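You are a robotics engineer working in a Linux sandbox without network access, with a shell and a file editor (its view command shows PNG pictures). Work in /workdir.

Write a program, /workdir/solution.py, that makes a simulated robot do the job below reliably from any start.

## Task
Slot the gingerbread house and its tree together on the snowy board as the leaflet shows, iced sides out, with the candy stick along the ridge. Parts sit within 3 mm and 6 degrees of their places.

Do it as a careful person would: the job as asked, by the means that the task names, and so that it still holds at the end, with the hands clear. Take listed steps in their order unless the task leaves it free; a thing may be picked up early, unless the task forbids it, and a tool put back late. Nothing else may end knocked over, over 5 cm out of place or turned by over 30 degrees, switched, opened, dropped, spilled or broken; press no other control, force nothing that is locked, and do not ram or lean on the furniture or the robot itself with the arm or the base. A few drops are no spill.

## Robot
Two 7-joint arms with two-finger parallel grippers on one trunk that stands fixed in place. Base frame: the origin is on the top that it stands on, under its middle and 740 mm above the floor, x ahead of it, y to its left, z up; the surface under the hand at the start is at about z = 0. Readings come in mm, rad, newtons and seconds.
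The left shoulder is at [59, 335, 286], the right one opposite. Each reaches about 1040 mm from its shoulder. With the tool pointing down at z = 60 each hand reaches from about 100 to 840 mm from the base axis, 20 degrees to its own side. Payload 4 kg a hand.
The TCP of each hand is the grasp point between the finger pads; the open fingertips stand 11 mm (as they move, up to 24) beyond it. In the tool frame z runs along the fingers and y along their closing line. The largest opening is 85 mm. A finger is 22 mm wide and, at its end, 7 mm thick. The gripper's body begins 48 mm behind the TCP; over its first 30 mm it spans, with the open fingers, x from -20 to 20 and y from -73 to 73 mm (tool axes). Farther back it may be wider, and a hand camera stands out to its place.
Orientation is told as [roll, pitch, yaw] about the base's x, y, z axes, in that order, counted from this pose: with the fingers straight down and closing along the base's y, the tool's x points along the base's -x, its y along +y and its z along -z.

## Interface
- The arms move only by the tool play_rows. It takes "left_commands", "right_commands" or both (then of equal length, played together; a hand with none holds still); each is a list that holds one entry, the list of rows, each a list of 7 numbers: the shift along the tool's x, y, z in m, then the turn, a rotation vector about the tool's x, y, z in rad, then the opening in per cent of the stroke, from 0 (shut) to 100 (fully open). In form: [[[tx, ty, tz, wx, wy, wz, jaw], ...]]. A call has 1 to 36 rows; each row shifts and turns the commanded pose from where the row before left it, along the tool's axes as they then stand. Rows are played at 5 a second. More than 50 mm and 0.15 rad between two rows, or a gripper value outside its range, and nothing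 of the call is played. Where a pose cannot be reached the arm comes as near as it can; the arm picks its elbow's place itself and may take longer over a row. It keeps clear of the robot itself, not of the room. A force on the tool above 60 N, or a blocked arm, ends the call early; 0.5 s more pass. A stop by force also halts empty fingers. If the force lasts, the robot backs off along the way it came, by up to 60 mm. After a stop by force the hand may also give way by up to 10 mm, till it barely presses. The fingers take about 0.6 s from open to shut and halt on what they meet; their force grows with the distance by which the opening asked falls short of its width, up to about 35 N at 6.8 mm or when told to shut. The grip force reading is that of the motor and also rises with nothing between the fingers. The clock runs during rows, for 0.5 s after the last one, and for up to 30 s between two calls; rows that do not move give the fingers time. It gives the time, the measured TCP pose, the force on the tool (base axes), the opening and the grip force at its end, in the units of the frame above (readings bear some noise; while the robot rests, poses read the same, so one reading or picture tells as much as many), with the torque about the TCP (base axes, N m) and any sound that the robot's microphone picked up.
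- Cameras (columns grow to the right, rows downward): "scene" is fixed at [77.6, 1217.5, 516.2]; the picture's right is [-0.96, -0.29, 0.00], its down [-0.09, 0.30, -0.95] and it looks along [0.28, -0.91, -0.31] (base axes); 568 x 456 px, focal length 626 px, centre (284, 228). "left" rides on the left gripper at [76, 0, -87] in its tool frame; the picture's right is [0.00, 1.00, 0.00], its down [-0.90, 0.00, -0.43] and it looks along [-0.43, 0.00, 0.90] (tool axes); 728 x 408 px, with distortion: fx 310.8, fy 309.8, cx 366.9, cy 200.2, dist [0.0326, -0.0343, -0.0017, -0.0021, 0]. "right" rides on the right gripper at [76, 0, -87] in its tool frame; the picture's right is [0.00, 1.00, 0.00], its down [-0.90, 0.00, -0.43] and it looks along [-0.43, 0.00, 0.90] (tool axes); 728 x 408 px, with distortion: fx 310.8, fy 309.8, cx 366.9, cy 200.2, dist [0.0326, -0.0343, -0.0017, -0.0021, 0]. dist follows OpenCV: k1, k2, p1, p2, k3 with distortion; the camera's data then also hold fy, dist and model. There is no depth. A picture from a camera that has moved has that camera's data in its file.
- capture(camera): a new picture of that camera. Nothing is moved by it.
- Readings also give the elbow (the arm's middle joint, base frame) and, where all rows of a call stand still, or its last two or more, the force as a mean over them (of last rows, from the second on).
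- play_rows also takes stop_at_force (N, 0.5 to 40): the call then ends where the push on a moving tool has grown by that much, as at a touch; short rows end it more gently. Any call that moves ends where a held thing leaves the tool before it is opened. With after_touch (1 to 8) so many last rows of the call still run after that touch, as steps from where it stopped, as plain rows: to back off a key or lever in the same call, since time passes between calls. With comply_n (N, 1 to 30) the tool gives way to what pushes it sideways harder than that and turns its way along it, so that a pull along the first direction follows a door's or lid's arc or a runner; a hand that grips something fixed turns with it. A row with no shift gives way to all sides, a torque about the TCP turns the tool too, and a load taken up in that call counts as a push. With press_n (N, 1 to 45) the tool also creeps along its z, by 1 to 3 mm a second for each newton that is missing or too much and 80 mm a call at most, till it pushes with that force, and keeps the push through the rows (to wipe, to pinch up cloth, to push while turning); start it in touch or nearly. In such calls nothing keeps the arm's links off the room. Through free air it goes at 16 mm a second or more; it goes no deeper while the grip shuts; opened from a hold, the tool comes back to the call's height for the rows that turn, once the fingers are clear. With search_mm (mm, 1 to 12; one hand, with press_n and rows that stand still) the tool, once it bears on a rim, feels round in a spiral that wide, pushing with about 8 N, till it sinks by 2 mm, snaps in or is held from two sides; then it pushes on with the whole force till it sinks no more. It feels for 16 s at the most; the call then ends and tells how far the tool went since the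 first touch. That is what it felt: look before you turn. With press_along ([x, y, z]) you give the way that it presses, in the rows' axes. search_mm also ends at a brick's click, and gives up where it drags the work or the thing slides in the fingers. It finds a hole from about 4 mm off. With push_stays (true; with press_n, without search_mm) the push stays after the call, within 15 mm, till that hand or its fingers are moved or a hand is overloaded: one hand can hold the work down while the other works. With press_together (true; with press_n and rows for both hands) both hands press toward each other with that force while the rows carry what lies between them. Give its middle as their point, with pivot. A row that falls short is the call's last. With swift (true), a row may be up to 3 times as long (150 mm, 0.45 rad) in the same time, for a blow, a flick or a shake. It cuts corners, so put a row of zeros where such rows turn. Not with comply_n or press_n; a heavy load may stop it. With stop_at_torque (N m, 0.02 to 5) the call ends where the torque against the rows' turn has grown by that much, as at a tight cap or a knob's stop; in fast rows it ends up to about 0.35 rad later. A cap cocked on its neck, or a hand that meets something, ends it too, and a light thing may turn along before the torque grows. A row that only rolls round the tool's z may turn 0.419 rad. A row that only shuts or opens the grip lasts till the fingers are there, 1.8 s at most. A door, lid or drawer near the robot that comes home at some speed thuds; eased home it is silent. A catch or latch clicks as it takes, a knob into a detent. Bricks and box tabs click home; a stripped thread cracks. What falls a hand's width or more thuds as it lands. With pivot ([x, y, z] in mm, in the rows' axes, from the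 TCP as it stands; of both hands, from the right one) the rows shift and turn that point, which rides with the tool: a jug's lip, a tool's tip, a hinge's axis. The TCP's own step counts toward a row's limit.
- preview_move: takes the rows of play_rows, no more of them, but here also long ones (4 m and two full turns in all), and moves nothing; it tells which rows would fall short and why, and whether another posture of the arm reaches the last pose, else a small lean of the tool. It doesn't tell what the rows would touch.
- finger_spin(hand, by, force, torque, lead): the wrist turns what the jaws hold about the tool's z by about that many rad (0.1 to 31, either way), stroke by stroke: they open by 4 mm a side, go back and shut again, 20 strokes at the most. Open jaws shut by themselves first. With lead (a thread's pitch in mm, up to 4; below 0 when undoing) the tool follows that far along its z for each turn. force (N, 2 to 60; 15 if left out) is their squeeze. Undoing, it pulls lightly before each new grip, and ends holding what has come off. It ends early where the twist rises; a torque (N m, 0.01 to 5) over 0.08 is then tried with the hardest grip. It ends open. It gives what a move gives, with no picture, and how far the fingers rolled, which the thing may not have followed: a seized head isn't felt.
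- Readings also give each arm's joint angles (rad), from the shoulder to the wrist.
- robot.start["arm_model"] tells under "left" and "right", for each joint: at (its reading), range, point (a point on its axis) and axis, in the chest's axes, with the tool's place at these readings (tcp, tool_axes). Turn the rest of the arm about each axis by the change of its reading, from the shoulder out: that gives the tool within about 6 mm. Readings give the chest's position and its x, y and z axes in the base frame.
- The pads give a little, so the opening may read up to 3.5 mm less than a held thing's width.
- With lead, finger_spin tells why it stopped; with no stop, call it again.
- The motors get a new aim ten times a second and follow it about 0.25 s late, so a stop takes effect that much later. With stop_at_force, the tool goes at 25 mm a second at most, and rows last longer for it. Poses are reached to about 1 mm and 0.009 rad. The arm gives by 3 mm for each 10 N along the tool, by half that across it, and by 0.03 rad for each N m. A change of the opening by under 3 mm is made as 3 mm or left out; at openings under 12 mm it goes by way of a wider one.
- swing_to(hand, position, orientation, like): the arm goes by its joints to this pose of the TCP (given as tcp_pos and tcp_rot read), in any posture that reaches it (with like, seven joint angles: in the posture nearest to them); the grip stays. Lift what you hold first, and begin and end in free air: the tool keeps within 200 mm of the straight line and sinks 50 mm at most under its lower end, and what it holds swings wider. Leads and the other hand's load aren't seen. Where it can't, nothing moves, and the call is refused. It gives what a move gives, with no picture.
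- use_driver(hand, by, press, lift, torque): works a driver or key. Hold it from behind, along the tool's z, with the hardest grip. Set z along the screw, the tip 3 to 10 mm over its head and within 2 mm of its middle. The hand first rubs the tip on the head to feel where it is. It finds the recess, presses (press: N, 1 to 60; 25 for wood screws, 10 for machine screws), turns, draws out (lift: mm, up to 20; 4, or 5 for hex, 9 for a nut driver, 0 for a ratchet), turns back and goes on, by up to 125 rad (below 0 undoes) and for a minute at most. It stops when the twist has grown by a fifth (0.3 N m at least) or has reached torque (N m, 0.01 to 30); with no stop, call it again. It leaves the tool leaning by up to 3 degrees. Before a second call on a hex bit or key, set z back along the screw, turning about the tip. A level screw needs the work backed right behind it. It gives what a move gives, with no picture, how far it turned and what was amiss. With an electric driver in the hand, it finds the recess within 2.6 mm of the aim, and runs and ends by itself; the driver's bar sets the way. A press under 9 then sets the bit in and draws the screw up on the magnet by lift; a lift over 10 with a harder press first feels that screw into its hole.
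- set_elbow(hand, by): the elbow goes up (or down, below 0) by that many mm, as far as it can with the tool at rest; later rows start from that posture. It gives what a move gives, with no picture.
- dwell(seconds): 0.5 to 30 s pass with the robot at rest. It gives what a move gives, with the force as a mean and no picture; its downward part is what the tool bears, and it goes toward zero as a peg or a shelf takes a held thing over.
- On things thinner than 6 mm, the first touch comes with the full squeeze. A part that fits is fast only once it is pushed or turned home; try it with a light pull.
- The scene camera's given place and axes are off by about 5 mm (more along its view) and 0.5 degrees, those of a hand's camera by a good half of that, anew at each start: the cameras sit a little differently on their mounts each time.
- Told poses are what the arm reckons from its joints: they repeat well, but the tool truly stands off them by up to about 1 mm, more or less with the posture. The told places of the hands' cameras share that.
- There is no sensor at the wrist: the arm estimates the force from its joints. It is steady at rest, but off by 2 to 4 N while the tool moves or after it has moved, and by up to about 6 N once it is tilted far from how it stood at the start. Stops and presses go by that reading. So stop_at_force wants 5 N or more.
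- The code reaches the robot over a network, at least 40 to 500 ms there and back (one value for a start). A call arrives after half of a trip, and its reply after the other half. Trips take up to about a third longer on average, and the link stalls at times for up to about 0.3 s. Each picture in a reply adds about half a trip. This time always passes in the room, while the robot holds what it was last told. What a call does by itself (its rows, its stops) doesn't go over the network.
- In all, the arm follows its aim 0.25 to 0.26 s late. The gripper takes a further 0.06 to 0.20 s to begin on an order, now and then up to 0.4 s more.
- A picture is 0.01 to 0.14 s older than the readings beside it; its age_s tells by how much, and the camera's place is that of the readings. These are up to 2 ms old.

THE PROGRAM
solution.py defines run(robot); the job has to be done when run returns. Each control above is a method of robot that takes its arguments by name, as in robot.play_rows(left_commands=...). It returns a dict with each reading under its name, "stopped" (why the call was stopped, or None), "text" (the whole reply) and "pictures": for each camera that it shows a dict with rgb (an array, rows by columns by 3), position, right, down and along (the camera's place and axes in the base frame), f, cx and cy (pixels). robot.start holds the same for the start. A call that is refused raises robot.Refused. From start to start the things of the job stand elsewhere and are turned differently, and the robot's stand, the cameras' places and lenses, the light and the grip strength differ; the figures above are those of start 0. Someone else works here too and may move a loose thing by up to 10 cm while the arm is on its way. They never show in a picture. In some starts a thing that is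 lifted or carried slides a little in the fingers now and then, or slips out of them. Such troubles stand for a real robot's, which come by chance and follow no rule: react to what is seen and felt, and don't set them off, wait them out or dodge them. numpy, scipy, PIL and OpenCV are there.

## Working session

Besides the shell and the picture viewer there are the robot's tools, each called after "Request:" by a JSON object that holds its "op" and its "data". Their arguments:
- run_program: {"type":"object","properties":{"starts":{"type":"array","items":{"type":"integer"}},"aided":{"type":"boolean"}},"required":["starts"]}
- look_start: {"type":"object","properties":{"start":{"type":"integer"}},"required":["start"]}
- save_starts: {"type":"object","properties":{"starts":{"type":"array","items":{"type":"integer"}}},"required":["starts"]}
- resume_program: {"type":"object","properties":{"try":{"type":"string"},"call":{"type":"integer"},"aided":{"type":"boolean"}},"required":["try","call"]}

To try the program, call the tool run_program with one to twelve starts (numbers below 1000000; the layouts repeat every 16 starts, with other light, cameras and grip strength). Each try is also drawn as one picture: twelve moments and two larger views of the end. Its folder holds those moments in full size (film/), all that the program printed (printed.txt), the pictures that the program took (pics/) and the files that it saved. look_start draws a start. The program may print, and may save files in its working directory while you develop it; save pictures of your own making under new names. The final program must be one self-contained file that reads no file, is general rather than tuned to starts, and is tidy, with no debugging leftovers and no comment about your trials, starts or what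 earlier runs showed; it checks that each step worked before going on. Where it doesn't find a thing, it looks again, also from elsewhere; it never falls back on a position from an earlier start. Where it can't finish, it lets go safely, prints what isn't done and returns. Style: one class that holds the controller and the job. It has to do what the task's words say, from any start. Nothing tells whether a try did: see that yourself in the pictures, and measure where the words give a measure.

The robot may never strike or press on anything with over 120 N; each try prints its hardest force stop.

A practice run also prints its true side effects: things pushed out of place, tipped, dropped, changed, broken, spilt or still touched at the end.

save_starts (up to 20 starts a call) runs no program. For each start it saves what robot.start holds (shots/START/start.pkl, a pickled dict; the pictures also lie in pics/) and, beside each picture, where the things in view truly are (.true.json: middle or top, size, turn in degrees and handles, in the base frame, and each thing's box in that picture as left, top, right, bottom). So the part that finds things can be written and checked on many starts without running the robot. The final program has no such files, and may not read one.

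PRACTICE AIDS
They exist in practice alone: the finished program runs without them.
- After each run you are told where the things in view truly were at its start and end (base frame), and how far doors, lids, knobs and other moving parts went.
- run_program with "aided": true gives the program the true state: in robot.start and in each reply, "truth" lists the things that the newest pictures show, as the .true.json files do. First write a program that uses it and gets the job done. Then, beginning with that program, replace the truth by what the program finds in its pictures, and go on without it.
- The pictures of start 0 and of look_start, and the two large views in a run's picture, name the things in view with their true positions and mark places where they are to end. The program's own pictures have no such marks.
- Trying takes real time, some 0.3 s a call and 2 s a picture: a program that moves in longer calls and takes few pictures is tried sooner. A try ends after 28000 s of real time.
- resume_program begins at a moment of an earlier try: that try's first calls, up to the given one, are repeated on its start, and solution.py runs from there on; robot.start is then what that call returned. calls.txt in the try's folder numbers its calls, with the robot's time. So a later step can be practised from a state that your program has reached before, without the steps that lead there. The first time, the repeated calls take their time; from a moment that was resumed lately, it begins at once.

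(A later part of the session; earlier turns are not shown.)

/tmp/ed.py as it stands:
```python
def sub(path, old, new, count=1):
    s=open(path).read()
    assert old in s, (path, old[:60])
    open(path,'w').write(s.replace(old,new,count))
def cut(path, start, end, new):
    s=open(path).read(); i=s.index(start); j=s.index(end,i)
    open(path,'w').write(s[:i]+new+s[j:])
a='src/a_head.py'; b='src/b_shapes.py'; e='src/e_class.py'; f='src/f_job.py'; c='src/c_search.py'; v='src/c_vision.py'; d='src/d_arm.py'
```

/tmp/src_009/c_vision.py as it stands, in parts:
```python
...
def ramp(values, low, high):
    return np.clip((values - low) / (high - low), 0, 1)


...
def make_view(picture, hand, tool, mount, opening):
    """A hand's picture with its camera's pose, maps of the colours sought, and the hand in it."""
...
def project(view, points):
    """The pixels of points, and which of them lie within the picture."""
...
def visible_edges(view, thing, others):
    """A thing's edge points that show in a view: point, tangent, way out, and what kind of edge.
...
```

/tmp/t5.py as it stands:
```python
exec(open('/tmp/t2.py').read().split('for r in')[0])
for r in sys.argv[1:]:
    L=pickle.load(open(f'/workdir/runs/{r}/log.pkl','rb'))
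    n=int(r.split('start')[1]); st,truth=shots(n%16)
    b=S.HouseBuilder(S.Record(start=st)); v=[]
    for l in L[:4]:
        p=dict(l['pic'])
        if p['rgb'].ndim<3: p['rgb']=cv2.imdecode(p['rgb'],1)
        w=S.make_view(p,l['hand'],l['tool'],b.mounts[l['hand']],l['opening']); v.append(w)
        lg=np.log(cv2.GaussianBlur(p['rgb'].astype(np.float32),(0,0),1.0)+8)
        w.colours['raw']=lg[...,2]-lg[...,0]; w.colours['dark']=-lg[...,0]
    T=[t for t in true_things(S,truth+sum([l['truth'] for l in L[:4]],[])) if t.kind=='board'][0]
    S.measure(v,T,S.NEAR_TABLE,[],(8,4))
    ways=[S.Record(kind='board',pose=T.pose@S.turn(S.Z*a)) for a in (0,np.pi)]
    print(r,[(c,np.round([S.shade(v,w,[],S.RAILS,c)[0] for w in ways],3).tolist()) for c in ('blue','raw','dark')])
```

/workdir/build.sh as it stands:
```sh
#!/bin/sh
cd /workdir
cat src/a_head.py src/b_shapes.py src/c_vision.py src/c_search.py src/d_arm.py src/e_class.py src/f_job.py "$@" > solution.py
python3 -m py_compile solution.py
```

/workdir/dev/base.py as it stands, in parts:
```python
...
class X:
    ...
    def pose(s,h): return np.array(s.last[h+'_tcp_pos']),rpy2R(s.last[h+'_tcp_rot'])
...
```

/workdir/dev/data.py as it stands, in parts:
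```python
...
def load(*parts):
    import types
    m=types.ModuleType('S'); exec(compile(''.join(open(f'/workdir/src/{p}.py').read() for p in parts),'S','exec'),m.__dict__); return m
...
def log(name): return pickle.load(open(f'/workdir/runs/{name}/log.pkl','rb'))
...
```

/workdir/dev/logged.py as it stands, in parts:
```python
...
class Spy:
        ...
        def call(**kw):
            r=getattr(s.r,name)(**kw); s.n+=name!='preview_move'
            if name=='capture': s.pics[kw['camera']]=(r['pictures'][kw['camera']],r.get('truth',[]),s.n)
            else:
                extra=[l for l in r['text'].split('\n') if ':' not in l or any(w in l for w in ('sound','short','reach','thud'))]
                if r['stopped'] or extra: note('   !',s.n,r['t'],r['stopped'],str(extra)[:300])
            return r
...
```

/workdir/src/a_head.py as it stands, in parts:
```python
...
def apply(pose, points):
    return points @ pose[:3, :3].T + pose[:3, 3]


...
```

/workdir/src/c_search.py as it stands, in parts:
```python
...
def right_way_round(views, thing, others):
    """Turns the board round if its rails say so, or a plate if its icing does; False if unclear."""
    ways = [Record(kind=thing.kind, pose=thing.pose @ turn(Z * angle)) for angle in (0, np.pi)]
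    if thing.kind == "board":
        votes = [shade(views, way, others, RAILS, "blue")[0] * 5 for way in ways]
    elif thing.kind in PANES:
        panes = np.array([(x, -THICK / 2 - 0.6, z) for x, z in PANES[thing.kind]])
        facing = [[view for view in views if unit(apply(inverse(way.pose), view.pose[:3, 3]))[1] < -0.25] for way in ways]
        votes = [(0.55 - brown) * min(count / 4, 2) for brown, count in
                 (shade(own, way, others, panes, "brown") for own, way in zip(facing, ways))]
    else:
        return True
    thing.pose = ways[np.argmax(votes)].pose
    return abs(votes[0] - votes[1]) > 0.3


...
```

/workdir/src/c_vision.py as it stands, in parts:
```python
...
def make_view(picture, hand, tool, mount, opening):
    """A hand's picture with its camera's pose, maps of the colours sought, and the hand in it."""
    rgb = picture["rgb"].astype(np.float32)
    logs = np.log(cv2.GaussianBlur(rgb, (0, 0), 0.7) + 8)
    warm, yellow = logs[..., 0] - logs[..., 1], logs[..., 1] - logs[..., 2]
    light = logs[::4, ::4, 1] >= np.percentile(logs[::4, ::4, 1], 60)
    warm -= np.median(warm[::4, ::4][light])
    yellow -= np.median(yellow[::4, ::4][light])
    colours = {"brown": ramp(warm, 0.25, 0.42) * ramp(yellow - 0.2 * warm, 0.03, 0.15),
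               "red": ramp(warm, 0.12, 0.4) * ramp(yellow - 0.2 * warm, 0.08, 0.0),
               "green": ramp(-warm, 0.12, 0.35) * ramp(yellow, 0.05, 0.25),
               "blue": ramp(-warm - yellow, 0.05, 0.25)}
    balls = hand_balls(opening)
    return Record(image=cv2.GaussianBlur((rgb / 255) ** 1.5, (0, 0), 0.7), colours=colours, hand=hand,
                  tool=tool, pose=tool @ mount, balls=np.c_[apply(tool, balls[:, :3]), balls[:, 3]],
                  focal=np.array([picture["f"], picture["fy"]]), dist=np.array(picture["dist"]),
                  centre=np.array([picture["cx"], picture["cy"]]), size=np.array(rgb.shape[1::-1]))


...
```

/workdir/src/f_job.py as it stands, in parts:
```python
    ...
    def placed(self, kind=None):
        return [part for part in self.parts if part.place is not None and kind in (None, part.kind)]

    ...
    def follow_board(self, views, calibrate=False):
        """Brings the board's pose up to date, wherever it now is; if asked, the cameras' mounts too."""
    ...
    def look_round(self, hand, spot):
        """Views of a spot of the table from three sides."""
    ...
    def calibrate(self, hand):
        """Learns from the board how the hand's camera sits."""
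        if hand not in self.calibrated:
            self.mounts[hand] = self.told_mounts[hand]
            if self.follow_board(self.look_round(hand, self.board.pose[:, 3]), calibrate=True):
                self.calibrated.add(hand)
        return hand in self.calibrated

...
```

```bash
cd /workdir; python3 - <<'E'
exec(open('/tmp/ed.py').read())
sub(v,'"blue": ramp(-warm - yellow, 0.05, 0.25)}','"blue": ramp(-warm - yellow, -0.2, 0.3)}')
sub(c,'"blue")[0] * 5 for way','"blue")[0] * 10 for way')
sub(f,'''            if self.follow_board(self.look_round(hand, self.board.pose[:, 3]), calibrate=True):
                self.calibrated.add(hand)
''','''            views = self.look_round(hand, self.board.pose[:, 3])
            if self.follow_board(views, calibrate=True) and (self.placed() or right_way_round(views, self.board, [])):
                self.calibrated.add(hand)
''')
E
python3 /tmp/t5.py 009_start0 009_start2 009_start8 008_start3 008_start9 008_start7 006_start6 006_start1 006_start5 | cut -c1-45;  python3 /tmp/t2.py 009_start2; ./build.sh dev/logged.py
```

```text
009_start0 [('blue', [0.636, 0.503]), ('raw',
009_start2 [('blue', [0.5, 0.438]), ('raw', [
009_start8 [('blue', [0.6, 0.46]), ('raw', [0
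008_start3 [('blue', [0.608, 0.481]), ('raw',
008_start9 [('blue', [0.565, 0.462]), ('raw',
008_start7 [('blue', [0.579, 0.464]), ('raw',
006_start6 [('blue', [0.61, 0.453]), ('raw', 
006_start1 [('blue', [0.551, 0.453]), ('raw',
006_start5 [('blue', [0.499, 0.438]), ('raw',
009_start2 True 3.2 bo:0.80:1 sh:0.86:1 ta:0.86:2 wa:0.85:2 ga:0.83:2 ga:0.82:1 ro:0.68:1 ro:0.63:3 ca:0.60:2 wa:0.81:1
```

Request:
{"op": "run_program", "data": {"starts": [16,17,18,19,20,21,22,23], "aided": true}}

```text
start 16: the program ran to its end; ended at 596 s after 385 calls; force stops 0; side effects: gh roof0 was dropped, not set down; gh roof1 was dropped, not set down; picture: runs/012_start16/film.png
truly, at the start (base frame, mm): snowy cake board middle [460.0, 23.0, 11.0], turned 39.0 degrees; gingerbread side wall middle [677.0, -136.0, 38.0], turned 132.0 degrees; gingerbread gable middle [561.0, -239.0, 62.0], turned 132.0 degrees; gingerbread roof middle [735.0, -261.0, 18.0], turned 132.0 degrees; short biscuit tree middle [621.0, -186.0, 40.0], turned 132.0 degrees; gingerbread side wall middle [336.0, 209.0, 38.0], turned 135.0 degrees; gingerbread gable middle [226.0, 99.0, 62.0], turned 135.0 degrees; gingerbread roof middle [214.0, 274.0, 18.0], turned 135.0 degrees; tall biscuit tree middle [283.0, 156.0, 51.0], turned 135.0 degrees; candy stick middle [127.0, 191.0, 25.0], turned -136.0 degrees; gingerbread leaflet middle [277.0, -211.0, 133.0], turned 140.0 degrees; first gingerbread board middle [657.0, -234.0, 10.0], turned 132.0 degrees; second gingerbread board middle [237.0, 194.0, 12.0], turned 135.0 degrees
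truly, at the end (base frame, mm): snowy cake board middle [460.0, 23.0, 11.0], turned 39.0 degrees; gingerbread side wall middle [398.0, -27.0, 44.0], turned -50.0 degrees; gingerbread gable middle [459.0, -30.0, 68.0], turned 39.0 degrees; gingerbread roof middle [537.0, 100.0, 24.0], turned -138.0 degrees; short biscuit tree middle [554.0, 45.0, 62.0], turned 129.0 degrees; gingerbread side wall middle [468.0, 29.0, 44.0], turned 130.0 degrees; gingerbread gable middle [407.0, 32.0, 68.0], turned -141.0 degrees; gingerbread roof middle [344.0, -65.0, 10.0], turned 43.0 degrees; tall biscuit tree middle [283.0, 156.0, 51.0], turned 135.0 degrees; candy stick middle [127.0, 191.0, 25.0], turned -134.0 degrees; gingerbread leaflet middle [273.0, -216.0, 133.0], turned 140.0 degrees
Not in place: roof, roof, candy, short tree, tall tree

start 17: the program ran to its end; ended at 649 s after 381 calls; force stops 0; side effects: none; picture: runs/012_start17/film.png
truly, at the start (base frame, mm): snowy cake board middle [455.0, -9.0, 11.0], turned 27.0 degrees; gingerbread side wall middle [665.0, -127.0, 38.0], turned 136.0 degrees; gingerbread gable middle [558.0, -239.0, 62.0], turned 136.0 degrees; gingerbread roof middle [733.0, -247.0, 18.0], turned 136.0 degrees; short biscuit tree middle [613.0, -181.0, 40.0], turned 136.0 degrees; gingerbread side wall middle [336.0, 209.0, 38.0], turned 135.0 degrees; gingerbread gable middle [226.0, 99.0, 62.0], turned 135.0 degrees; gingerbread roof middle [214.0, 274.0, 18.0], turned 135.0 degrees; tall biscuit tree middle [283.0, 156.0, 51.0], turned 135.0 degrees; candy stick middle [127.0, 191.0, 25.0], turned -136.0 degrees; gingerbread leaflet middle [221.0, -191.0, 133.0], turned 138.0 degrees; first gingerbread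 board middle [653.0, -226.0, 10.0], turned 136.0 degrees; second gingerbread board middle [237.0, 194.0, 12.0], turned 135.0 degrees
truly, at the end (base frame, mm): snowy cake board middle [455.0, -9.0, 11.0], turned 27.0 degrees; gingerbread side wall middle [464.0, -5.0, 44.0], turned 117.0 degrees; gingerbread gable middle [406.0, 10.0, 68.0], turned -154.0 degrees; gingerbread roof middle [463.0, -7.0, 99.0], turned -153.0 degrees; short biscuit tree middle [551.0, -5.0, 46.0], turned 117.0 degrees; gingerbread side wall middle [383.0, -46.0, 44.0], turned -63.0 degrees; gingerbread gable middle [442.0, -61.0, 68.0], turned 26.0 degrees; gingerbread roof middle [385.0, -44.0, 99.0], turned -153.0 degrees; tall biscuit tree middle [551.0, -4.0, 57.0], turned 27.0 degrees; candy stick middle [424.0, -25.0, 127.0], turned -153.0 degrees
Not in place: wall, wall, gable, gable, roof, candy

start 18: the program ran to its end; ended at 524 s after 274 calls; force stops 0; side effects: none; picture: runs/012_start18/film.png
truly, at the start (base frame, mm): snowy cake board middle [504.0, -24.0, 11.0], turned 138.0 degrees; gingerbread side wall middle [703.0, -161.0, 38.0], turned 132.0 degrees; gingerbread gable middle [588.0, -266.0, 62.0], turned 132.0 degrees; gingerbread roof middle [762.0, -286.0, 18.0], turned 132.0 degrees; short biscuit tree middle [648.0, -212.0, 40.0], turned 132.0 degrees; gingerbread side wall middle [371.0, 173.0, 38.0], turned 135.0 degrees; gingerbread gable middle [262.0, 64.0, 62.0], turned 135.0 degrees; gingerbread roof middle [250.0, 238.0, 18.0], turned 135.0 degrees; tall biscuit tree middle [318.0, 120.0, 51.0], turned 135.0 degrees; candy stick middle [163.0, 156.0, 25.0], turned -136.0 degrees; gingerbread leaflet middle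 [273.0, -195.0, 133.0], turned 135.0 degrees; second gingerbread board middle [272.0, 159.0, 12.0], turned 135.0 degrees; first gingerbread board middle [684.0, -260.0, 10.0], turned 132.0 degrees
truly, at the end (base frame, mm): snowy cake board middle [504.0, -24.0, 11.0], turned 138.0 degrees; gingerbread side wall middle [564.0, -77.0, 44.0], turned 48.0 degrees; gingerbread gable middle [557.0, -18.0, 68.0], turned 138.0 degrees; gingerbread roof middle [562.0, -76.0, 99.0], turned 138.0 degrees; short biscuit tree middle [466.0, 65.0, 46.0], turned 48.0 degrees; gingerbread side wall middle [497.0, -17.0, 44.0], turned -132.0 degrees; gingerbread gable middle [504.0, -77.0, 68.0], turned -42.0 degrees; gingerbread roof middle [499.0, -18.0, 99.0], turned 138.0 degrees; tall biscuit tree middle [466.0, 65.0, 57.0], turned 138.0 degrees; candy stick middle [530.0, -47.0, 127.0], turned -42.0 degrees
Not in place: gable, gable, candy

start 19: the program ran to its end; ended at 340 s after 234 calls; force stops 0; side effects: none; picture: runs/012_start19/film.png
truly, at the start (base frame, mm): snowy cake board middle [486.0, 28.0, 11.0], turned -62.0 degrees; gingerbread side wall middle [371.0, -173.0, 38.0], turned 45.0 degrees; gingerbread gable middle [262.0, -64.0, 62.0], turned 45.0 degrees; gingerbread roof middle [151.0, -153.0, 18.0], turned -131.0 degrees; short biscuit tree middle [318.0, -120.0, 40.0], turned 45.0 degrees; gingerbread side wall middle [704.0, 159.0, 38.0], turned 45.0 degrees; gingerbread gable middle [594.0, 269.0, 62.0], turned 45.0 degrees; gingerbread roof middle [778.0, 308.0, 18.0], turned 73.0 degrees; tall biscuit tree middle [651.0, 212.0, 51.0], turned 45.0 degrees; candy stick middle [686.0, 368.0, 25.0], turned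 135.0 degrees; gingerbread leaflet middle [275.0, 235.0, 133.0], turned 37.0 degrees; second gingerbread board middle [689.0, 258.0, 12.0], turned 45.0 degrees; first gingerbread board middle [272.0, -159.0, 10.0], turned 45.0 degrees
truly, at the end (base frame, mm): snowy cake board middle [486.0, 28.0, 11.0], turned -62.0 degrees; gingerbread side wall middle [490.0, 20.0, 44.0], turned 28.0 degrees; gingerbread gable middle [505.0, 78.0, 68.0], turned 117.0 degrees; gingerbread roof middle [489.0, 21.0, 99.0], turned -62.0 degrees; short biscuit tree middle [492.0, -68.0, 46.0], turned 28.0 degrees; gingerbread side wall middle [449.0, 99.0, 44.0], turned -152.0 degrees; gingerbread gable middle [434.0, 41.0, 68.0], turned -63.0 degrees; gingerbread roof middle [450.0, 98.0, 99.0], turned 118.0 degrees; tall biscuit tree middle [492.0, -67.0, 57.0], turned 118.0 degrees; candy stick middle [470.0, 60.0, 127.0], turned -62.0 degrees; gingerbread leaflet middle [275.0, 235.0, 133.0], turned 37.0 degrees
The house and its tree are built.

start 20: the program ran to its end; ended at 296 s after 229 calls; force stops 0; side effects: none; picture: runs/012_start20/film.png
truly, at the start (base frame, mm): snowy cake board middle [482.0, 9.0, 11.0], turned 36.0 degrees; gingerbread side wall middle [663.0, -144.0, 38.0], turned 131.0 degrees; gingerbread gable middle [545.0, -245.0, 62.0], turned 131.0 degrees; gingerbread roof middle [719.0, -270.0, 18.0], turned 131.0 degrees; short biscuit tree middle [606.0, -193.0, 40.0], turned 131.0 degrees; gingerbread side wall middle [361.0, 206.0, 38.0], turned 134.0 degrees; gingerbread gable middle [248.0, 99.0, 62.0], turned 134.0 degrees; gingerbread roof middle [208.0, 259.0, 18.0], turned -39.0 degrees; tall biscuit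 tree middle [306.0, 154.0, 51.0], turned 134.0 degrees; candy stick middle [152.0, 194.0, 25.0], turned -137.0 degrees; gingerbread leaflet middle [280.0, -233.0, 133.0], turned 136.0 degrees; second gingerbread board middle [261.0, 194.0, 12.0], turned 134.0 degrees; first gingerbread board middle [641.0, -242.0, 10.0], turned 131.0 degrees
truly, at the end (base frame, mm): snowy cake board middle [482.0, 9.0, 11.0], turned 36.0 degrees; gingerbread side wall middle [417.0, -38.0, 44.0], turned -54.0 degrees; gingerbread gable middle [477.0, -44.0, 68.0], turned 36.0 degrees; gingerbread roof middle [488.0, 14.0, 99.0], turned -144.0 degrees; short biscuit tree middle [577.0, 29.0, 46.0], turned 126.0 degrees; gingerbread side wall middle [490.0, 15.0, 44.0], turned 126.0 degrees; gingerbread gable middle [430.0, 21.0, 68.0], turned -144.0 degrees; gingerbread roof middle [418.0, -36.0, 99.0], turned 36.0 degrees; tall biscuit tree middle [576.0, 29.0, 57.0], turned -143.0 degrees; candy stick middle [453.0, -12.0, 127.0], turned -144.0 degrees; gingerbread leaflet middle [280.0, -233.0, 133.0], turned 136.0 degrees
The house and its tree are built.

start 21: the program ran to its end; ended at 200 s after 126 calls; force stops 0; side effects: none; picture: runs/012_start21/film.png
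truly, at the start (base frame, mm): snowy cake board middle [464.0, -13.0, 11.0], turned -9.0 degrees; gingerbread side wall middle [485.0, -260.0, 38.0], turned 90.0 degrees; gingerbread gable middle [330.0, -260.0, 62.0], turned 90.0 degrees; gingerbread roof middle [495.0, -404.0, 18.0], turned 164.0 degrees; short biscuit tree middle [410.0, -260.0, 40.0], turned 90.0 degrees; gingerbread side wall middle [485.0, 210.0, 38.0], turned 90.0 degrees; gingerbread gable middle [330.0, 210.0, 62.0], turned 90.0 degrees; gingerbread roof middle [445.0, 342.0, 18.0], turned 90.0 degrees; tall biscuit tree middle [410.0, 210.0, 51.0], turned 90.0 degrees; candy stick middle [325.0, 345.0, 25.0], turned 179.0 degrees; second gingerbread board middle [405.0, 270.0, 12.0], turned 90.0 degrees; first gingerbread board middle [405.0, -320.0, 10.0], turned 90.0 degrees; gingerbread leaflet middle [170.0, -9.0, 133.0], turned 90.0 degrees
truly, at the end (base frame, mm): snowy cake board middle [464.0, -13.0, 11.0], turned -9.0 degrees; gingerbread side wall middle [473.0, -15.0, 46.0], turned 81.0 degrees; gingerbread gable middle [330.0, -260.0, 62.0], turned 90.0 degrees; gingerbread roof middle [495.0, -404.0, 18.0], turned 164.0 degrees; short biscuit tree middle [545.0, -66.0, 46.0], turned 81.0 degrees; gingerbread side wall middle [385.0, 0.0, 44.0], turned -99.0 degrees; gingerbread gable middle [330.0, 210.0, 62.0], turned 90.0 degrees; gingerbread roof middle [445.0, 342.0, 18.0], turned 90.0 degrees; tall biscuit tree middle [546.0, -66.0, 57.0], turned 171.0 degrees; candy stick middle [325.0, 345.0, 25.0], turned -180.0 degrees; first gingerbread board middle [405.0, -320.0, 10.0], turned 90.0 degrees
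Not in place: gable, gable, roof, roof, candy

start 22: the program ran to its end; ended at 216 s after 147 calls; force stops 0; side effects: none; picture: runs/012_start22/film.png
truly, at the start (base frame, mm): snowy cake board middle [473.0, 9.0, 11.0], turned 131.0 degrees; gingerbread side wall middle [668.0, -129.0, 38.0], turned 135.0 degrees; gingerbread gable middle [559.0, -239.0, 62.0], turned 135.0 degrees; gingerbread roof middle [778.0, -214.0, 18.0], turned -48.0 degrees; short biscuit tree middle [616.0, -182.0, 40.0], turned 135.0 degrees; gingerbread side wall middle [336.0, 209.0, 38.0], turned 135.0 degrees; gingerbread gable middle [226.0, 99.0, 62.0], turned 135.0 degrees; gingerbread roof middle [201.0, 276.0, 18.0], turned -121.0 degrees; tall biscuit tree middle [283.0, 156.0, 51.0], turned 135.0 degrees; candy stick middle [127.0, 191.0, 25.0], turned -135.0 degrees; gingerbread leaflet middle [262.0, -223.0, 133.0], turned 137.0 degrees; first gingerbread board middle [655.0, -228.0, 10.0], turned 135.0 degrees; second gingerbread board middle [237.0, 194.0, 12.0], turned 135.0 degrees
truly, at the end (base frame, mm): snowy cake board middle [474.0, 9.0, 11.0], turned 131.0 degrees; gingerbread side wall middle [484.0, -1.0, 22.0], turned -139.0 degrees; gingerbread gable middle [559.0, -239.0, 62.0], turned 135.0 degrees; gingerbread roof middle [778.0, -214.0, 18.0], turned -48.0 degrees; short biscuit tree middle [447.0, 103.0, 46.0], turned -139.0 degrees; gingerbread side wall middle [526.0, -51.0, 44.0], turned 41.0 degrees; gingerbread gable middle [226.0, 99.0, 62.0], turned 135.0 degrees; gingerbread roof middle [201.0, 276.0, 18.0], turned -121.0 degrees; tall biscuit tree middle [448.0, 103.0, 57.0], turned 131.0 degrees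; candy stick middle [127.0, 191.0, 25.0], turned -134.0 degrees; gingerbread leaflet middle [262.0, -223.0, 133.0], turned 137.0 degrees
Not in place: wall, gable, gable, roof, roof, candy

start 23: the program ran to its end; ended at 363 s after 241 calls; force stops 0; side effects: none; picture: runs/012_start23/film.png
truly, at the start (base frame, mm): snowy cake board middle [511.0, -18.0, 11.0], turned 127.0 degrees; gingerbread side wall middle [704.0, -159.0, 38.0], turned 135.0 degrees; gingerbread gable middle [594.0, -269.0, 62.0], turned 135.0 degrees; gingerbread roof middle [769.0, -281.0, 18.0], turned 135.0 degrees; short biscuit tree middle [651.0, -212.0, 40.0], turned 135.0 degrees; gingerbread side wall middle [371.0, 173.0, 38.0], turned 135.0 degrees; gingerbread gable middle [262.0, 64.0, 62.0], turned 135.0 degrees; gingerbread roof middle [235.0, 263.0, 18.0], turned -142.0 degrees; tall biscuit tree middle [318.0, 120.0, 51.0], turned 135.0 degrees; candy stick middle [163.0, 156.0, 25.0], turned -135.0 degrees; gingerbread leaflet middle [284.0, -241.0, 133.0], turned 135.0 degrees; second gingerbread board middle [272.0, 159.0, 12.0], turned 135.0 degrees; first gingerbread board middle [689.0, -258.0, 10.0], turned 135.0 degrees
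truly, at the end (base frame, mm): snowy cake board middle [511.0, -18.0, 11.0], turned 127.0 degrees; gingerbread side wall middle [559.0, -82.0, 44.0], turned 37.0 degrees; gingerbread gable middle [565.0, -22.0, 68.0], turned 127.0 degrees; gingerbread roof middle [559.0, -80.0, 99.0], turned 127.0 degrees; short biscuit tree middle [491.0, 76.0, 46.0], turned -143.0 degrees; gingerbread side wall middle [506.0, -10.0, 44.0], turned -143.0 degrees; gingerbread gable middle [501.0, -70.0, 68.0], turned -53.0 degrees; gingerbread roof middle [507.0, -11.0, 99.0], turned 127.0 degrees; tall biscuit tree middle [491.0, 76.0, 57.0], turned 126.0 degrees; candy stick middle [533.0, -46.0, 127.0], turned 127.0 degrees; gingerbread leaflet middle [284.0, -241.0, 133.0], turned 135.0 degrees
The house and its tree are built.
```

```bash
cd /workdir; cat > /tmp/tr.sh <<'E'
#!/bin/sh
# usage: tr.sh run from to  -> compact trace
awk -v a=${2:-0} -v b=${3:-9999} '{n=($1=="!")?$2:$1} n>=a && n<=b' /workdir/runs/$1/trace.txt | grep -v -E "calibrate True *$" | sed -e 's/, /,/g; s/tilt0//g; s/-0\.0/0/g; s/0\.0/0/g' | cut -c1-${4:-170}
E
chmod +x /tmp/tr.sh; /tmp/tr.sh 012_start21 0 90; echo; /tmp/tr.sh 012_start22 0 85
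```

```text
8 8.7 take_stock False board s0.80 err[-0.2,-2.3,0] ; roof s0.87 err[2.1,-1.5,0.1] ; wall s0.87 err[-1.7,0.8,0.1] ; tall tree s0.85 err[-1.8,0.7,0.1] ; wall s0.84 err[-1.
12 15.9 take_stock False board s0.80 err[1.6,0.2,0] ; roof s0.87 err[-0.7,0.9,0.4] ; wall s0.87 err[0.5,-1.4,0.2] ; tall tree s0.85 err[0.4,-1.3,0.1] ; wall s0.84 err[0.4
16 20.9 take_stock False board s0.80 err[2.2,1.3,0] ; roof s0.87 err[-1.7,1.4,0.5] ; wall s0.87 err[1.5,-2.1,0.3] ; tall tree s0.85 err[1.3,-2.0,0.2] ; wall s0.84 err[1.4
20 27.8 take_stock False board s0.80 err[1.5,0.3,0] ; roof s0.87 err[-1.5,1.0,0.8] ; wall s0.87 err[0.7,-1.4,0.6] ; tall tree s0.85 err[0.7,-1.3,0.5] ; wall s0.84 err[0,-
24 34.3 take_stock False board s0.80 err[0.1,0.6,0] ; roof s0.87 err[-1.2,-0.7,1.2] ; wall s0.87 err[0.9,0.2,0.8] ; tall tree s0.85 err[0.7,0.2,0.7] ; wall s0.84 err[0.7,
24 34.3 next_plan  wall right place 0 cost 4 grip [0,0,52.0,0,0,179.1]
34 54.3 calibrate True right [72.6,2.2,-86.2] board s0.80 err[0.6,0,0] 
40 63.1 close_in True wall s0.87 err[0.1,-0.2,0.4] 
42 68.2 squeeze True 6.8 3.9N
45 73.1 look_at_load  wall s0.72 err[0.3,-0.4,1.6] tilt1 moved[0,-0.3,0.7,-0.6,-0.1,-0.3] o6.8
48 76.7 look_at_load  wall s0.80 err[-0.7,-0.2,1.6]  moved[-0.1,-0.3,0.8,-0.5,-0.1,-0.1] o6.8
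48 76.7 bring True board s0.80 err[0.5,-0.1,0]  corr[0,0,0,0,0,0]
   ! 49 80.2 stopped in row 11 (right hand): the force on the tool changed by as much as was asked; the commanded pose now lies on the row's line,as far along as the tool
51 81.5 look_at_load  wall s0.75 err[-1.2,-0.1,1.1] tilt2 moved[-0.9,0,1.5,-0.4,-1.3,0] o6.8
51 81.5 slot_in True off[-1.6,-0.1,3.1,0.2,-1.3,0.1] f[2.1,-1.5,-0.8]
56 88.4 check True wall s0.86 err[-0.4,-0.9,0] tilt3 place 0 off[-0.9,-0.5,2.0,0.2,-2.7,-0.1]
56 88.4 next_plan  wall right place 1 cost 7 grip [0,0,52.0,0,0,179.1]
62 96.8 close_in True wall s0.92 err[0.1,0.4,0.9] 
64 101.9 squeeze True 6.8 4.6N
67 109.1 look_at_load  wall s0.81 err[-0.7,0.3,1.2] tilt1 moved[0,-0.2,0.8,-0.4,-0.3,0.1] o6.8
70 112.2 look_at_load  wall s0.77 err[-0.5,-0.5,1.4]  moved[0.1,-0.2,0.8,-0.5,-0.4,0] o6.8
70 112.2 bring True board s0.80 err[0.1,0.4,0]  corr[0,0,0,0,0,0]
   ! 71 115.4 stopped in row 10 (right hand): the force on the tool changed by as much as was asked; the commanded pose now lies on the row's line,as far along as the too
73 116.7 look_at_load  wall s0.76 err[-1.1,-0.1,-1.4] tilt3 moved[-0.9,0.1,-2.0,0.2,1.1,0] o6.8
73 116.7 slot_in True off[0.2,-0.3,0.6,0.8,1.4,0.1] f[1.6,-1.9,1.5]
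78 123.3 check True wall s0.84 err[-0.2,-0.1,0.4]  place 1 off[0,0.6,0.4,0.4,-0.4,0]
78 123.3 next_plan  short tree right place 0 cost 3 grip [0,0,56.0,0,0,0]
84 131.5 close_in True short tree s0.76 err[0.6,-0.4,0.5] 
89 141.9 squeeze True 6.8 2.0N

8 7.6 take_stock True board s0.84 err[-3.4,-1.4,0] ; wall s0.91 err[-3.9,0,0.1] ; wall s0.84 err[-3.4,-1.7,0] ; short tree s0.83 err[3.2,0.9,0] ; gable s0.83 err[-3.9,-1.
8 7.6 next_plan  wall right place 0 cost 4 grip [0,0,52.0,0,0,179.1]
18 24.9 calibrate True right [78.4,0.8,-88.7] board s0.84 err[0.1,-0.9,0] 
24 32.4 close_in True wall s0.84 err[-0.2,-0.5,0] 
26 37.6 squeeze True 6.8 2.3N
29 42.2 look_at_load  wall s0.80 err[-0.3,0,0.5]  moved[0,0.1,0.7,0,0.3,-0.1] o6.8
32 44.5 look_at_load  wall s0.81 err[-0.4,0.1,0.9]  moved[0.1,0.1,0.8,0,0.3,-0.1] o6.8
32 44.5 bring True board s0.84 err[-0.1,-0.8,0]  corr[0,0,0,0,0,0]
35 48.8 look_at_load  wall s0.76 err[-0.2,0.5,0.8] tilt1 moved[-0.1,0.2,1.2,-0.4,0.2,0] o6.8
35 48.8 slot_in True off[-0.6,0.4,0.8,-0.5,-0.1,0] f[-3.1,-0.1,4.1]
40 54.2 check False wall s0.65 err[9.1,3.6,-2.8]  place None off[8.6,3.5,-3.1,-2.7,0.9,0.3]
49 65.6 take_stock False board s0.84 err[1.0,-0.4,0] ; wall s0.91 err[1.6,-0.1,0.1] ; short tree s0.83 err[0.5,-0.3,0.1] ; gable s0.83 err[-0.1,-0.3,0.7] ; tall tree s0.8
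58 80.3 take_stock False board s0.84 err[-1.2,-0.9,0] ; wall s0.91 err[0,-1.1,0.3] ; short tree s0.83 err[1.2,1.3,0.1] ; gable s0.83 err[-2.2,-1.4,0.7] ; tall tree s0.82 
62 85.8 take_stock False board s0.84 err[-0.8,-1.1,0] ; wall s0.91 err[0,-1.1,0.4] ; short tree s0.83 err[1.2,1.0,0.2] ; gable s0.83 err[-2.0,-1.2,0.7] ; tall tree s0.82 
66 91.4 take_stock False board s0.84 err[-1.4,-1.3,0] ; wall s0.91 err[-0.2,-1.1,0.6] ; short tree s0.83 err[1.3,1.0,0.2] ; gable s0.83 err[-2.1,-1.2,0.7] ; tall tree s0.
70 98.7 take_stock False board s0.84 err[-0.9,-1.1,0] ; wall s0.91 err[-0.8,-0.6,0.8] ; short tree s0.83 err[1.2,1.0,0.3] ; gable s0.83 err[-1.5,-1.2,0.8] ; tall tree s0.
74 107.1 take_stock False board s0.84 err[-0.8,-1.2,0] ; wall s0.91 err[-0.9,-0.7,0.9] ; short tree s0.83 err[0.8,1.1,0.3] ; gable s0.83 err[-1.2,-1.4,0.8] ; tall tree s0
74 107.1 next_plan  wall right place 1 cost 6 grip [0,0,52.0,0,0,179.1]
81 123.5 close_in True wall s0.94 err[-0.1,0,0.9] 
```

```bash
cd /workdir; grep -h take_stock runs/012_start21/trace.txt | sed 's/.*missing/missing/' | head -3; for s in 16 17 18 19 20 23; do echo == $s; /tmp/tr.sh 012_start$s | grep -E "False|!|squeeze.* [0-9][0-9]\.[0-9]N" | sed 's/take_stock False.*/TS/; s/stopped in row \([0-9]*\).*the force on the tool changed.*/force@\1/' | cut -c1-150 | tr '\n' '|' | cut -c1-1800; echo; done
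```

```text
missing ['gable', 'gable']
missing ['gable', 'gable']
missing ['gable', 'gable']
== 16
   ! 128 202.0 None ['right hand out of reach,approached as far as the arm can: row 4 (row 4: joint 4 at its end (1 is at the shoulder); short by 12.0|   ! 129 203.0 None ['right hand out of reach,approached as far as the arm can: row 1 (row 1: joint 4 at its end (1 is at the shoulder); short by 8.0 |131 204.2 bring False board s0.84 err[-0.5,-0.4,0]  corr[0.1,0,-0.1,-0.5,0,-0.6]|   ! 161 257.7 None ['right hand out of reach,approached as far as the arm can: row 3 (row 3: joint 4 at its end (1 is at the shoulder); short by 18.0|   ! 162 259.4 None ['right hand out of reach,approached as far as the arm can: row 1 (row 1: joint 4 at its end (1 is at the shoulder); short by 22.0|164 260.6 bring False board s0.84 err[-88.1,0,0]  corr[0.3,-0.2,-0.2,-0.6,0,-0.7]|197 321.9 bring False board s0.84 err[-0.2,-0.2,0]  corr[-1.3,0.6,1.1,0.5,0,0.6]|200 325.2 bring False board s0.84 err[-0.2,-0.2,0]  corr[-1.3,0.6,1.1,0.5,0,0.6]|203 329.2 bring False board s0.84 err[-0.2,-0.2,0]  corr[-1.3,0.6,1.1,0.5,0,0.6]|206 332.7 bring False board s0.84 err[-0.2,-0.2,0]  corr[-1.3,0.6,1.1,0.5,0,0.6]|211 340.2 check False roof s07 err[122.4,19.3,-12.8] tilt180 place 0 off[-3.5,1.0,-2.2,-6.4,-2.7,-1.7]|   ! 238 387.9 force@5|240 389.2 slot_in False off[0.9,0.1,16.5,0.2,-0.1,-0.1] f[-0.8,0,-0.6]|   ! 247 398.6 force@6|249 399.9 slot_in False off[0.2,0,12.7,-0.1,-0.8,-0.3] f[-0.4,-0.4,-0.6]|   ! 256 410 force@8|258 411.2 slot_in False off[-0.4,0,9.2,0,1.0,-0.2] f[0,-1.3,0]|272 431.3 check False short tree s0.58 err[5.4,-5.6,-13.9] tilt5 place None off[3.1,-4.1,1.8,2.7,0.3,0.6]|298 469.4 bring False board s0.84 err[0.3,-0.1,0]  corr[0,0,0,0,0,0]|304 477.1 bring False board s0.84 err[0.7,0.3,0]  corr[0,0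,0,0,0,0]|310 485.5 bring False board s0.84 err[1.0,0.1,0]  corr[0,0,0,0,0,0]|316 493.9 bring False

== 17
   ! 35 58.8 force@11|190 294.3 check False candy s0.52 err[-1.3,2.9,-1.8] tilt90 place 0 off[0.2,-0.1,-2.7,0,-2.1,-1.4]|199 305.9 TS|210 329.4 TS|214 335.1 TS|218 341.7 TS|222 348.1 TS|226 354.7 TS|253 399.4 check False short tree s0.79 err[-1.3,1.3,-0.1] tilt5 place None off[-2.3,-0.7,1.8,0.2,-4.9,-0.1]|262 411.2 TS|273 432.9 TS|277 439.3 TS|281 447.5 TS|285 457.8 TS|289 467.8 TS|319 521.7 check False short tree s0.72 err[-3.0,1.0,-2.0] tilt6 place 0 off[0,0,0,0,0,0]|328 533.5 TS|339 559.2 TS|343 566.3 TS|347 574.0 TS|351 583.1 TS|355 594.1 TS|

== 18
161 299.7 check False roof s0.83 err[-0.2,0.5,2.0] tilt40 place 1 off[0,0,0,0,0,0]|192 359.0 check False candy s0.95 err[3.4,1.1,-0.1] tilt90 place 0 off[3.3,-0.6,-1.1,0,1.5,0.6]|201 374.0 TS|210 390 TS|215 406.1 TS|219 412.9 TS|223 421.1 TS|227 429.3 TS|

== 19
   ! 35 64.6 force@10|   ! 79 127.4 force@21|   ! 125 192.7 force@9|127 193.9 slot_in False off[0.5,-0.2,5.2,6.6,1.1,-0.1] f[2.1,1.7,-1.3]|175 258.1 squeeze True 9.6 25.4N|

== 20

== 23
   ! 35 57.1 force@10|145 225.5 bring False board s0.94 err[-1.2,-1.0,0]  corr[0.4,0.3,-0.3,0.1,0,0.1]|151 231.7 bring False board s0.94 err[-1.2,-0.6,0]  corr[0.4,0.3,-0.3,0.1,0,0.1]|165 249.3 check False roof s0.89 err[-1.1,0.1,2.7] tilt40 place 1 off[0,0,0,0,0,0]|182 274.5 squeeze True 9.7 20.5N|
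```

```bash
cd /workdir; /tmp/tr.sh 012_start16 118 240 150 | grep -v take_stock; /tmp/tr.sh 012_start16 118 240 2000 | grep take_stock | sed 's/ err[^;]*;/;/g; s/ err.*missing/ missing/' | cut -c1-200
```

```text
124 191.6 squeeze True 20.8 2.6N
127 196.7 look_at_load  roof s0.88 err[-0.8,-0.3,0.1] tilt18 moved[-7.8,-0.1,0.4,-0.7,22.7,-0.2] o20.8
   ! 128 202.0 None ['right hand out of reach,approached as far as the arm can: row 4 (row 4: joint 4 at its end (1 is at the shoulder); short by 12.0
   ! 129 203.0 None ['right hand out of reach,approached as far as the arm can: row 1 (row 1: joint 4 at its end (1 is at the shoulder); short by 8.0 
131 204.2 look_at_load  roof s03 err[119.4,-1.0,52.7] tilt179 moved[-7.8,-0.1,0.4,-0.7,22.7,-0.2] o20
131 204.2 bring False board s0.84 err[-0.5,-0.4,0]  corr[0.1,0,-0.1,-0.5,0,-0.6]
140 217.6 next_plan  roof right place 1 cost 13 grip [6.2,0,34.4,0,19.9,0]
146 228.8 close_in True roof s0.89 err[0,-0.2,0.1] 
157 247.6 squeeze True 20.8 1.6N
160 255.0 look_at_load  roof s0.87 err[-0.3,-0.5,0] tilt21 moved[-4.8,0.1,0.1,0.6,17.3,0.1] o20.8
   ! 161 257.7 None ['right hand out of reach,approached as far as the arm can: row 3 (row 3: joint 4 at its end (1 is at the shoulder); short by 18.0
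   ! 162 259.4 None ['right hand out of reach,approached as far as the arm can: row 1 (row 1: joint 4 at its end (1 is at the shoulder); short by 22.0
164 260.6 look_at_load  roof s09 err[75.7,6.7,113.3] tilt13 moved[-4.8,0.1,0.1,0.6,17.3,0.1] o20
164 260.6 bring False board s0.84 err[-88.1,0,0]  corr[0.3,-0.2,-0.2,-0.6,0,-0.7]
173 275.6 next_plan  roof left place 0 cost 11 grip [0,0,33.0,0,0,179.1]
183 297.5 calibrate True left [76.2,-1.6,-91.6] board s0.84 err[-0.2,-0.2,0] 
192 312.1 close_in True roof s0.71 err[-0.2,0.2,0.5] tilt13
194 316.6 squeeze True 21.1 2.1N
197 321.9 look_at_load  roof s0.83 err[-0.9,0.5,-0.6] tilt40 moved[-0.5,0.6,-1.2,-0.2,1.0,0.2] o21.1
197 321.9 bring False board s0.84 err[-0.2,-0.2,0]  corr[-1.3,0.6,1.1,0.5,0,0.6]
200 325.2 look_at_load  roof s0.84 err[0.1,0.7,-0.3] tilt41 moved[-0.5,0.6,-1.2,-0.2,1.1,0.2] o21.1
200 325.2 bring False board s0.84 err[-0.2,-0.2,0]  corr[-1.3,0.6,1.1,0.5,0,0.6]
203 329.2 look_at_load  roof s0.82 err[-0.5,1.1,-0.5] tilt41 moved[-0.5,0.6,-1.2,-0.3,1.1,0.2] o21.1
203 329.2 bring False board s0.84 err[-0.2,-0.2,0]  corr[-1.3,0.6,1.1,0.5,0,0.6]
206 332.7 look_at_load  roof s0.81 err[-0.2,1.3,-0.1] tilt41 moved[-0.5,0.6,-1.3,-0.3,1.1,0.2] o21.1
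206 332.7 bring False board s0.84 err[-0.2,-0.2,0]  corr[-1.3,0.6,1.1,0.5,0,0.6]
211 340.2 check False roof s07 err[122.4,19.3,-12.8] tilt180 place 0 off[-3.5,1.0,-2.2,-6.4,-2.7,-1.7]
220 352.9 next_plan  short tree right place 0 cost 10 grip [0,0,56.0,0,0,0]
227 369.2 close_in True short tree s0.84 err[-0.1,-0.3,0.2] 
231 377.2 squeeze True 6.7 2.1N
234 381.6 look_at_load  short tree s0.75 err[0.1,-0.3,1.1] tilt1 moved[0.1,-0.1,1.5,-0.2,0.1,0.2] o6.7
237 385.6 look_at_load  short tree s0.85 err[-0.6,-0.2,1.3]  moved[-0.1,0.2,1.7,0,0.2,0.2] o6.7
237 385.6 bring True board s0.84 err[0.2,-0.6,0]  corr[0,0,0,0,0,0]
   ! 238 387.9 stopped in row 5 (right hand): the force on the tool changed by as much as was asked; the commanded pose now lies on the row's line,as 
240 389.2 look_at_load  short tree s0.71 err[1.1,-0.1,0.5] tilt4 moved[0.6,0.4,3.7,0,0.1,0.2] o6.7
240 389.2 slot_in False off[0.9,0.1,16.5,0.2,-0.1,-0.1] f[-0.8,0,-0.6]
140 217.6 take_stock True board s0.84; short tree s0.84; tall tree s0.83; roof s0.77; candy s0.59; roof s1.00 missing []
173 275.6 take_stock True board s0.84; short tree s0.84; tall tree s0.83; candy s0.59; roof s1.00; roof s0.85 missing []
220 352.9 take_stock True board s0.84; short tree s0.84; tall tree s0.83; candy s0.59; roof s1.00; roof s0.98 missing []
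```

View /workdir/runs/012_start16/film.png

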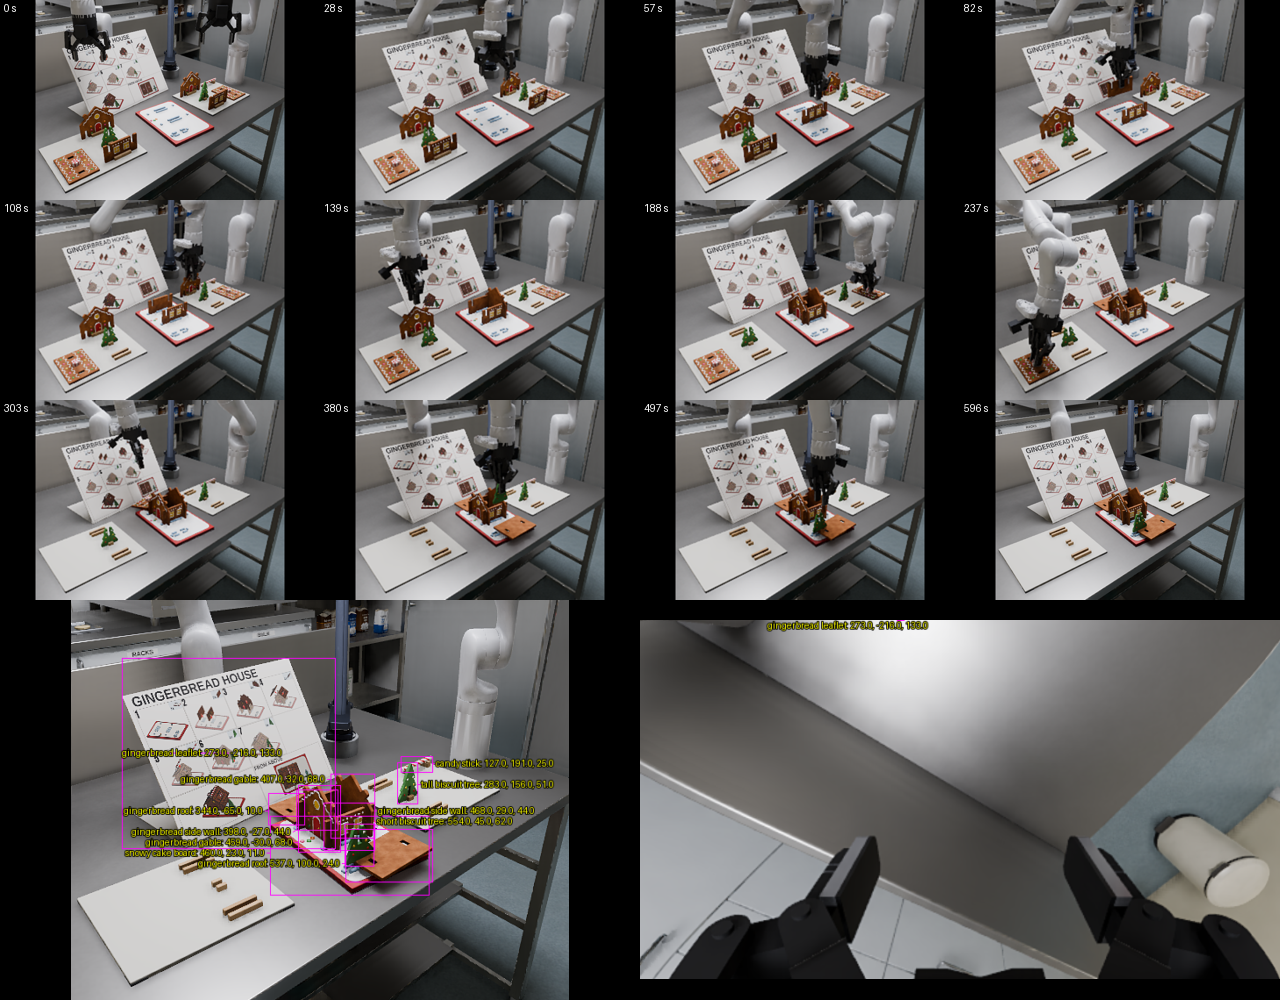

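```bash
cd /workdir; cat > dev/show.py <<'E'
# show.py run call[:x0,y0,x1,y1[:scale]] ... [-m]  -> /tmp/v.png ; -m draws the model as it was believed
import sys,pickle,cv2,numpy as np
sys.path.insert(0,'/workdir/dev')
from data import load,true_things,shots
import os
S=load('a_head','b_shapes','c_vision','c_search','d_arm','e_class',*[f[:-3] for f in sorted(os.listdir('/workdir/src')) if f[0]>'e' and f.endswith('.py')])
np.set_printoptions(precision=2,suppress=True,linewidth=170)
def logs(r): return pickle.load(open(f'/workdir/runs/{r}/log.pkl','rb'))
def V(l,mount=None):
    p=dict(l['pic']); p['rgb']=cv2.imdecode(p['rgb'],1)
    v=S.make_view(p,l['hand'],l['tool'],l['mount'] if mount is None else mount,l['opening']); v.rgb=p['rgb']; return v
def things(l):
    T=[S.Record(**t) for t in l['things']]
    if l['held']: h=S.Record(**l['held']); h.pose=l['tool']@h.in_hand; T.append(h)
    return T
def draw(v,things,scale=2,crop=None,gain=1):
    im=cv2.resize(v.rgb,None,fx=scale,fy=scale,interpolation=cv2.INTER_CUBIC)
    im=(255*(im/255.)**(1/gain)).astype(np.uint8)
    for t in things:
        e=S.visible_edges(v,t,[o for o in things if o is not t])
        if not len(e): continue
        p=(S.project(v,S.apply(t.pose,e[:,:3]))[0]+.5)*scale-.5
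        for q,k in zip(p,e[:,9]): cv2.circle(im,tuple((q*16).round().astype(int).tolist()),14,{1:(0,255,255),0:(255,255,0),-1:(0,0,255)}[int(k)],-1,cv2.LINE_AA,4)
    if crop: im=im[crop[1]*scale:crop[3]*scale,crop[0]*scale:crop[2]*scale]
    return im
def sheet(ims,cols=2,name='/tmp/v.png'):
    h=max(i.shape[0] for i in ims); w=max(i.shape[1] for i in ims)
    ims=[np.pad(i,((0,h-i.shape[0]),(0,w-i.shape[1]),(0,0))) for i in ims]; cols=min(cols,len(ims))
    ims+=[ims[0]*0]*(-len(ims)%cols)
    cv2.imwrite(name,np.vstack([np.hstack(ims[i:i+cols]) for i in range(0,len(ims),cols)])[...,::-1])
if __name__=='__main__':
    ims=[]
    for a in sys.argv[1:]:
        if '_start' in a: L=logs(a); continue
        if a=='-m': continue
        a=a.split(':'); l=[l for l in L if l['call']<=int(a[0])][-1]
        ims.append(draw(V(l),things(l) if '-m' in sys.argv else [],int(a[2]) if len(a)>2 else 1,list(map(int,a[1].split(','))) if len(a)>1 else None,1.3))
    sheet(ims)
E
python3 dev/show.py 012_start16 127:250,150,490,400:3 146:250,130,490,380:3 197:250,150,490,400:3 012_start22 40:180,130,420,380:3
```

```text
(no output)
```

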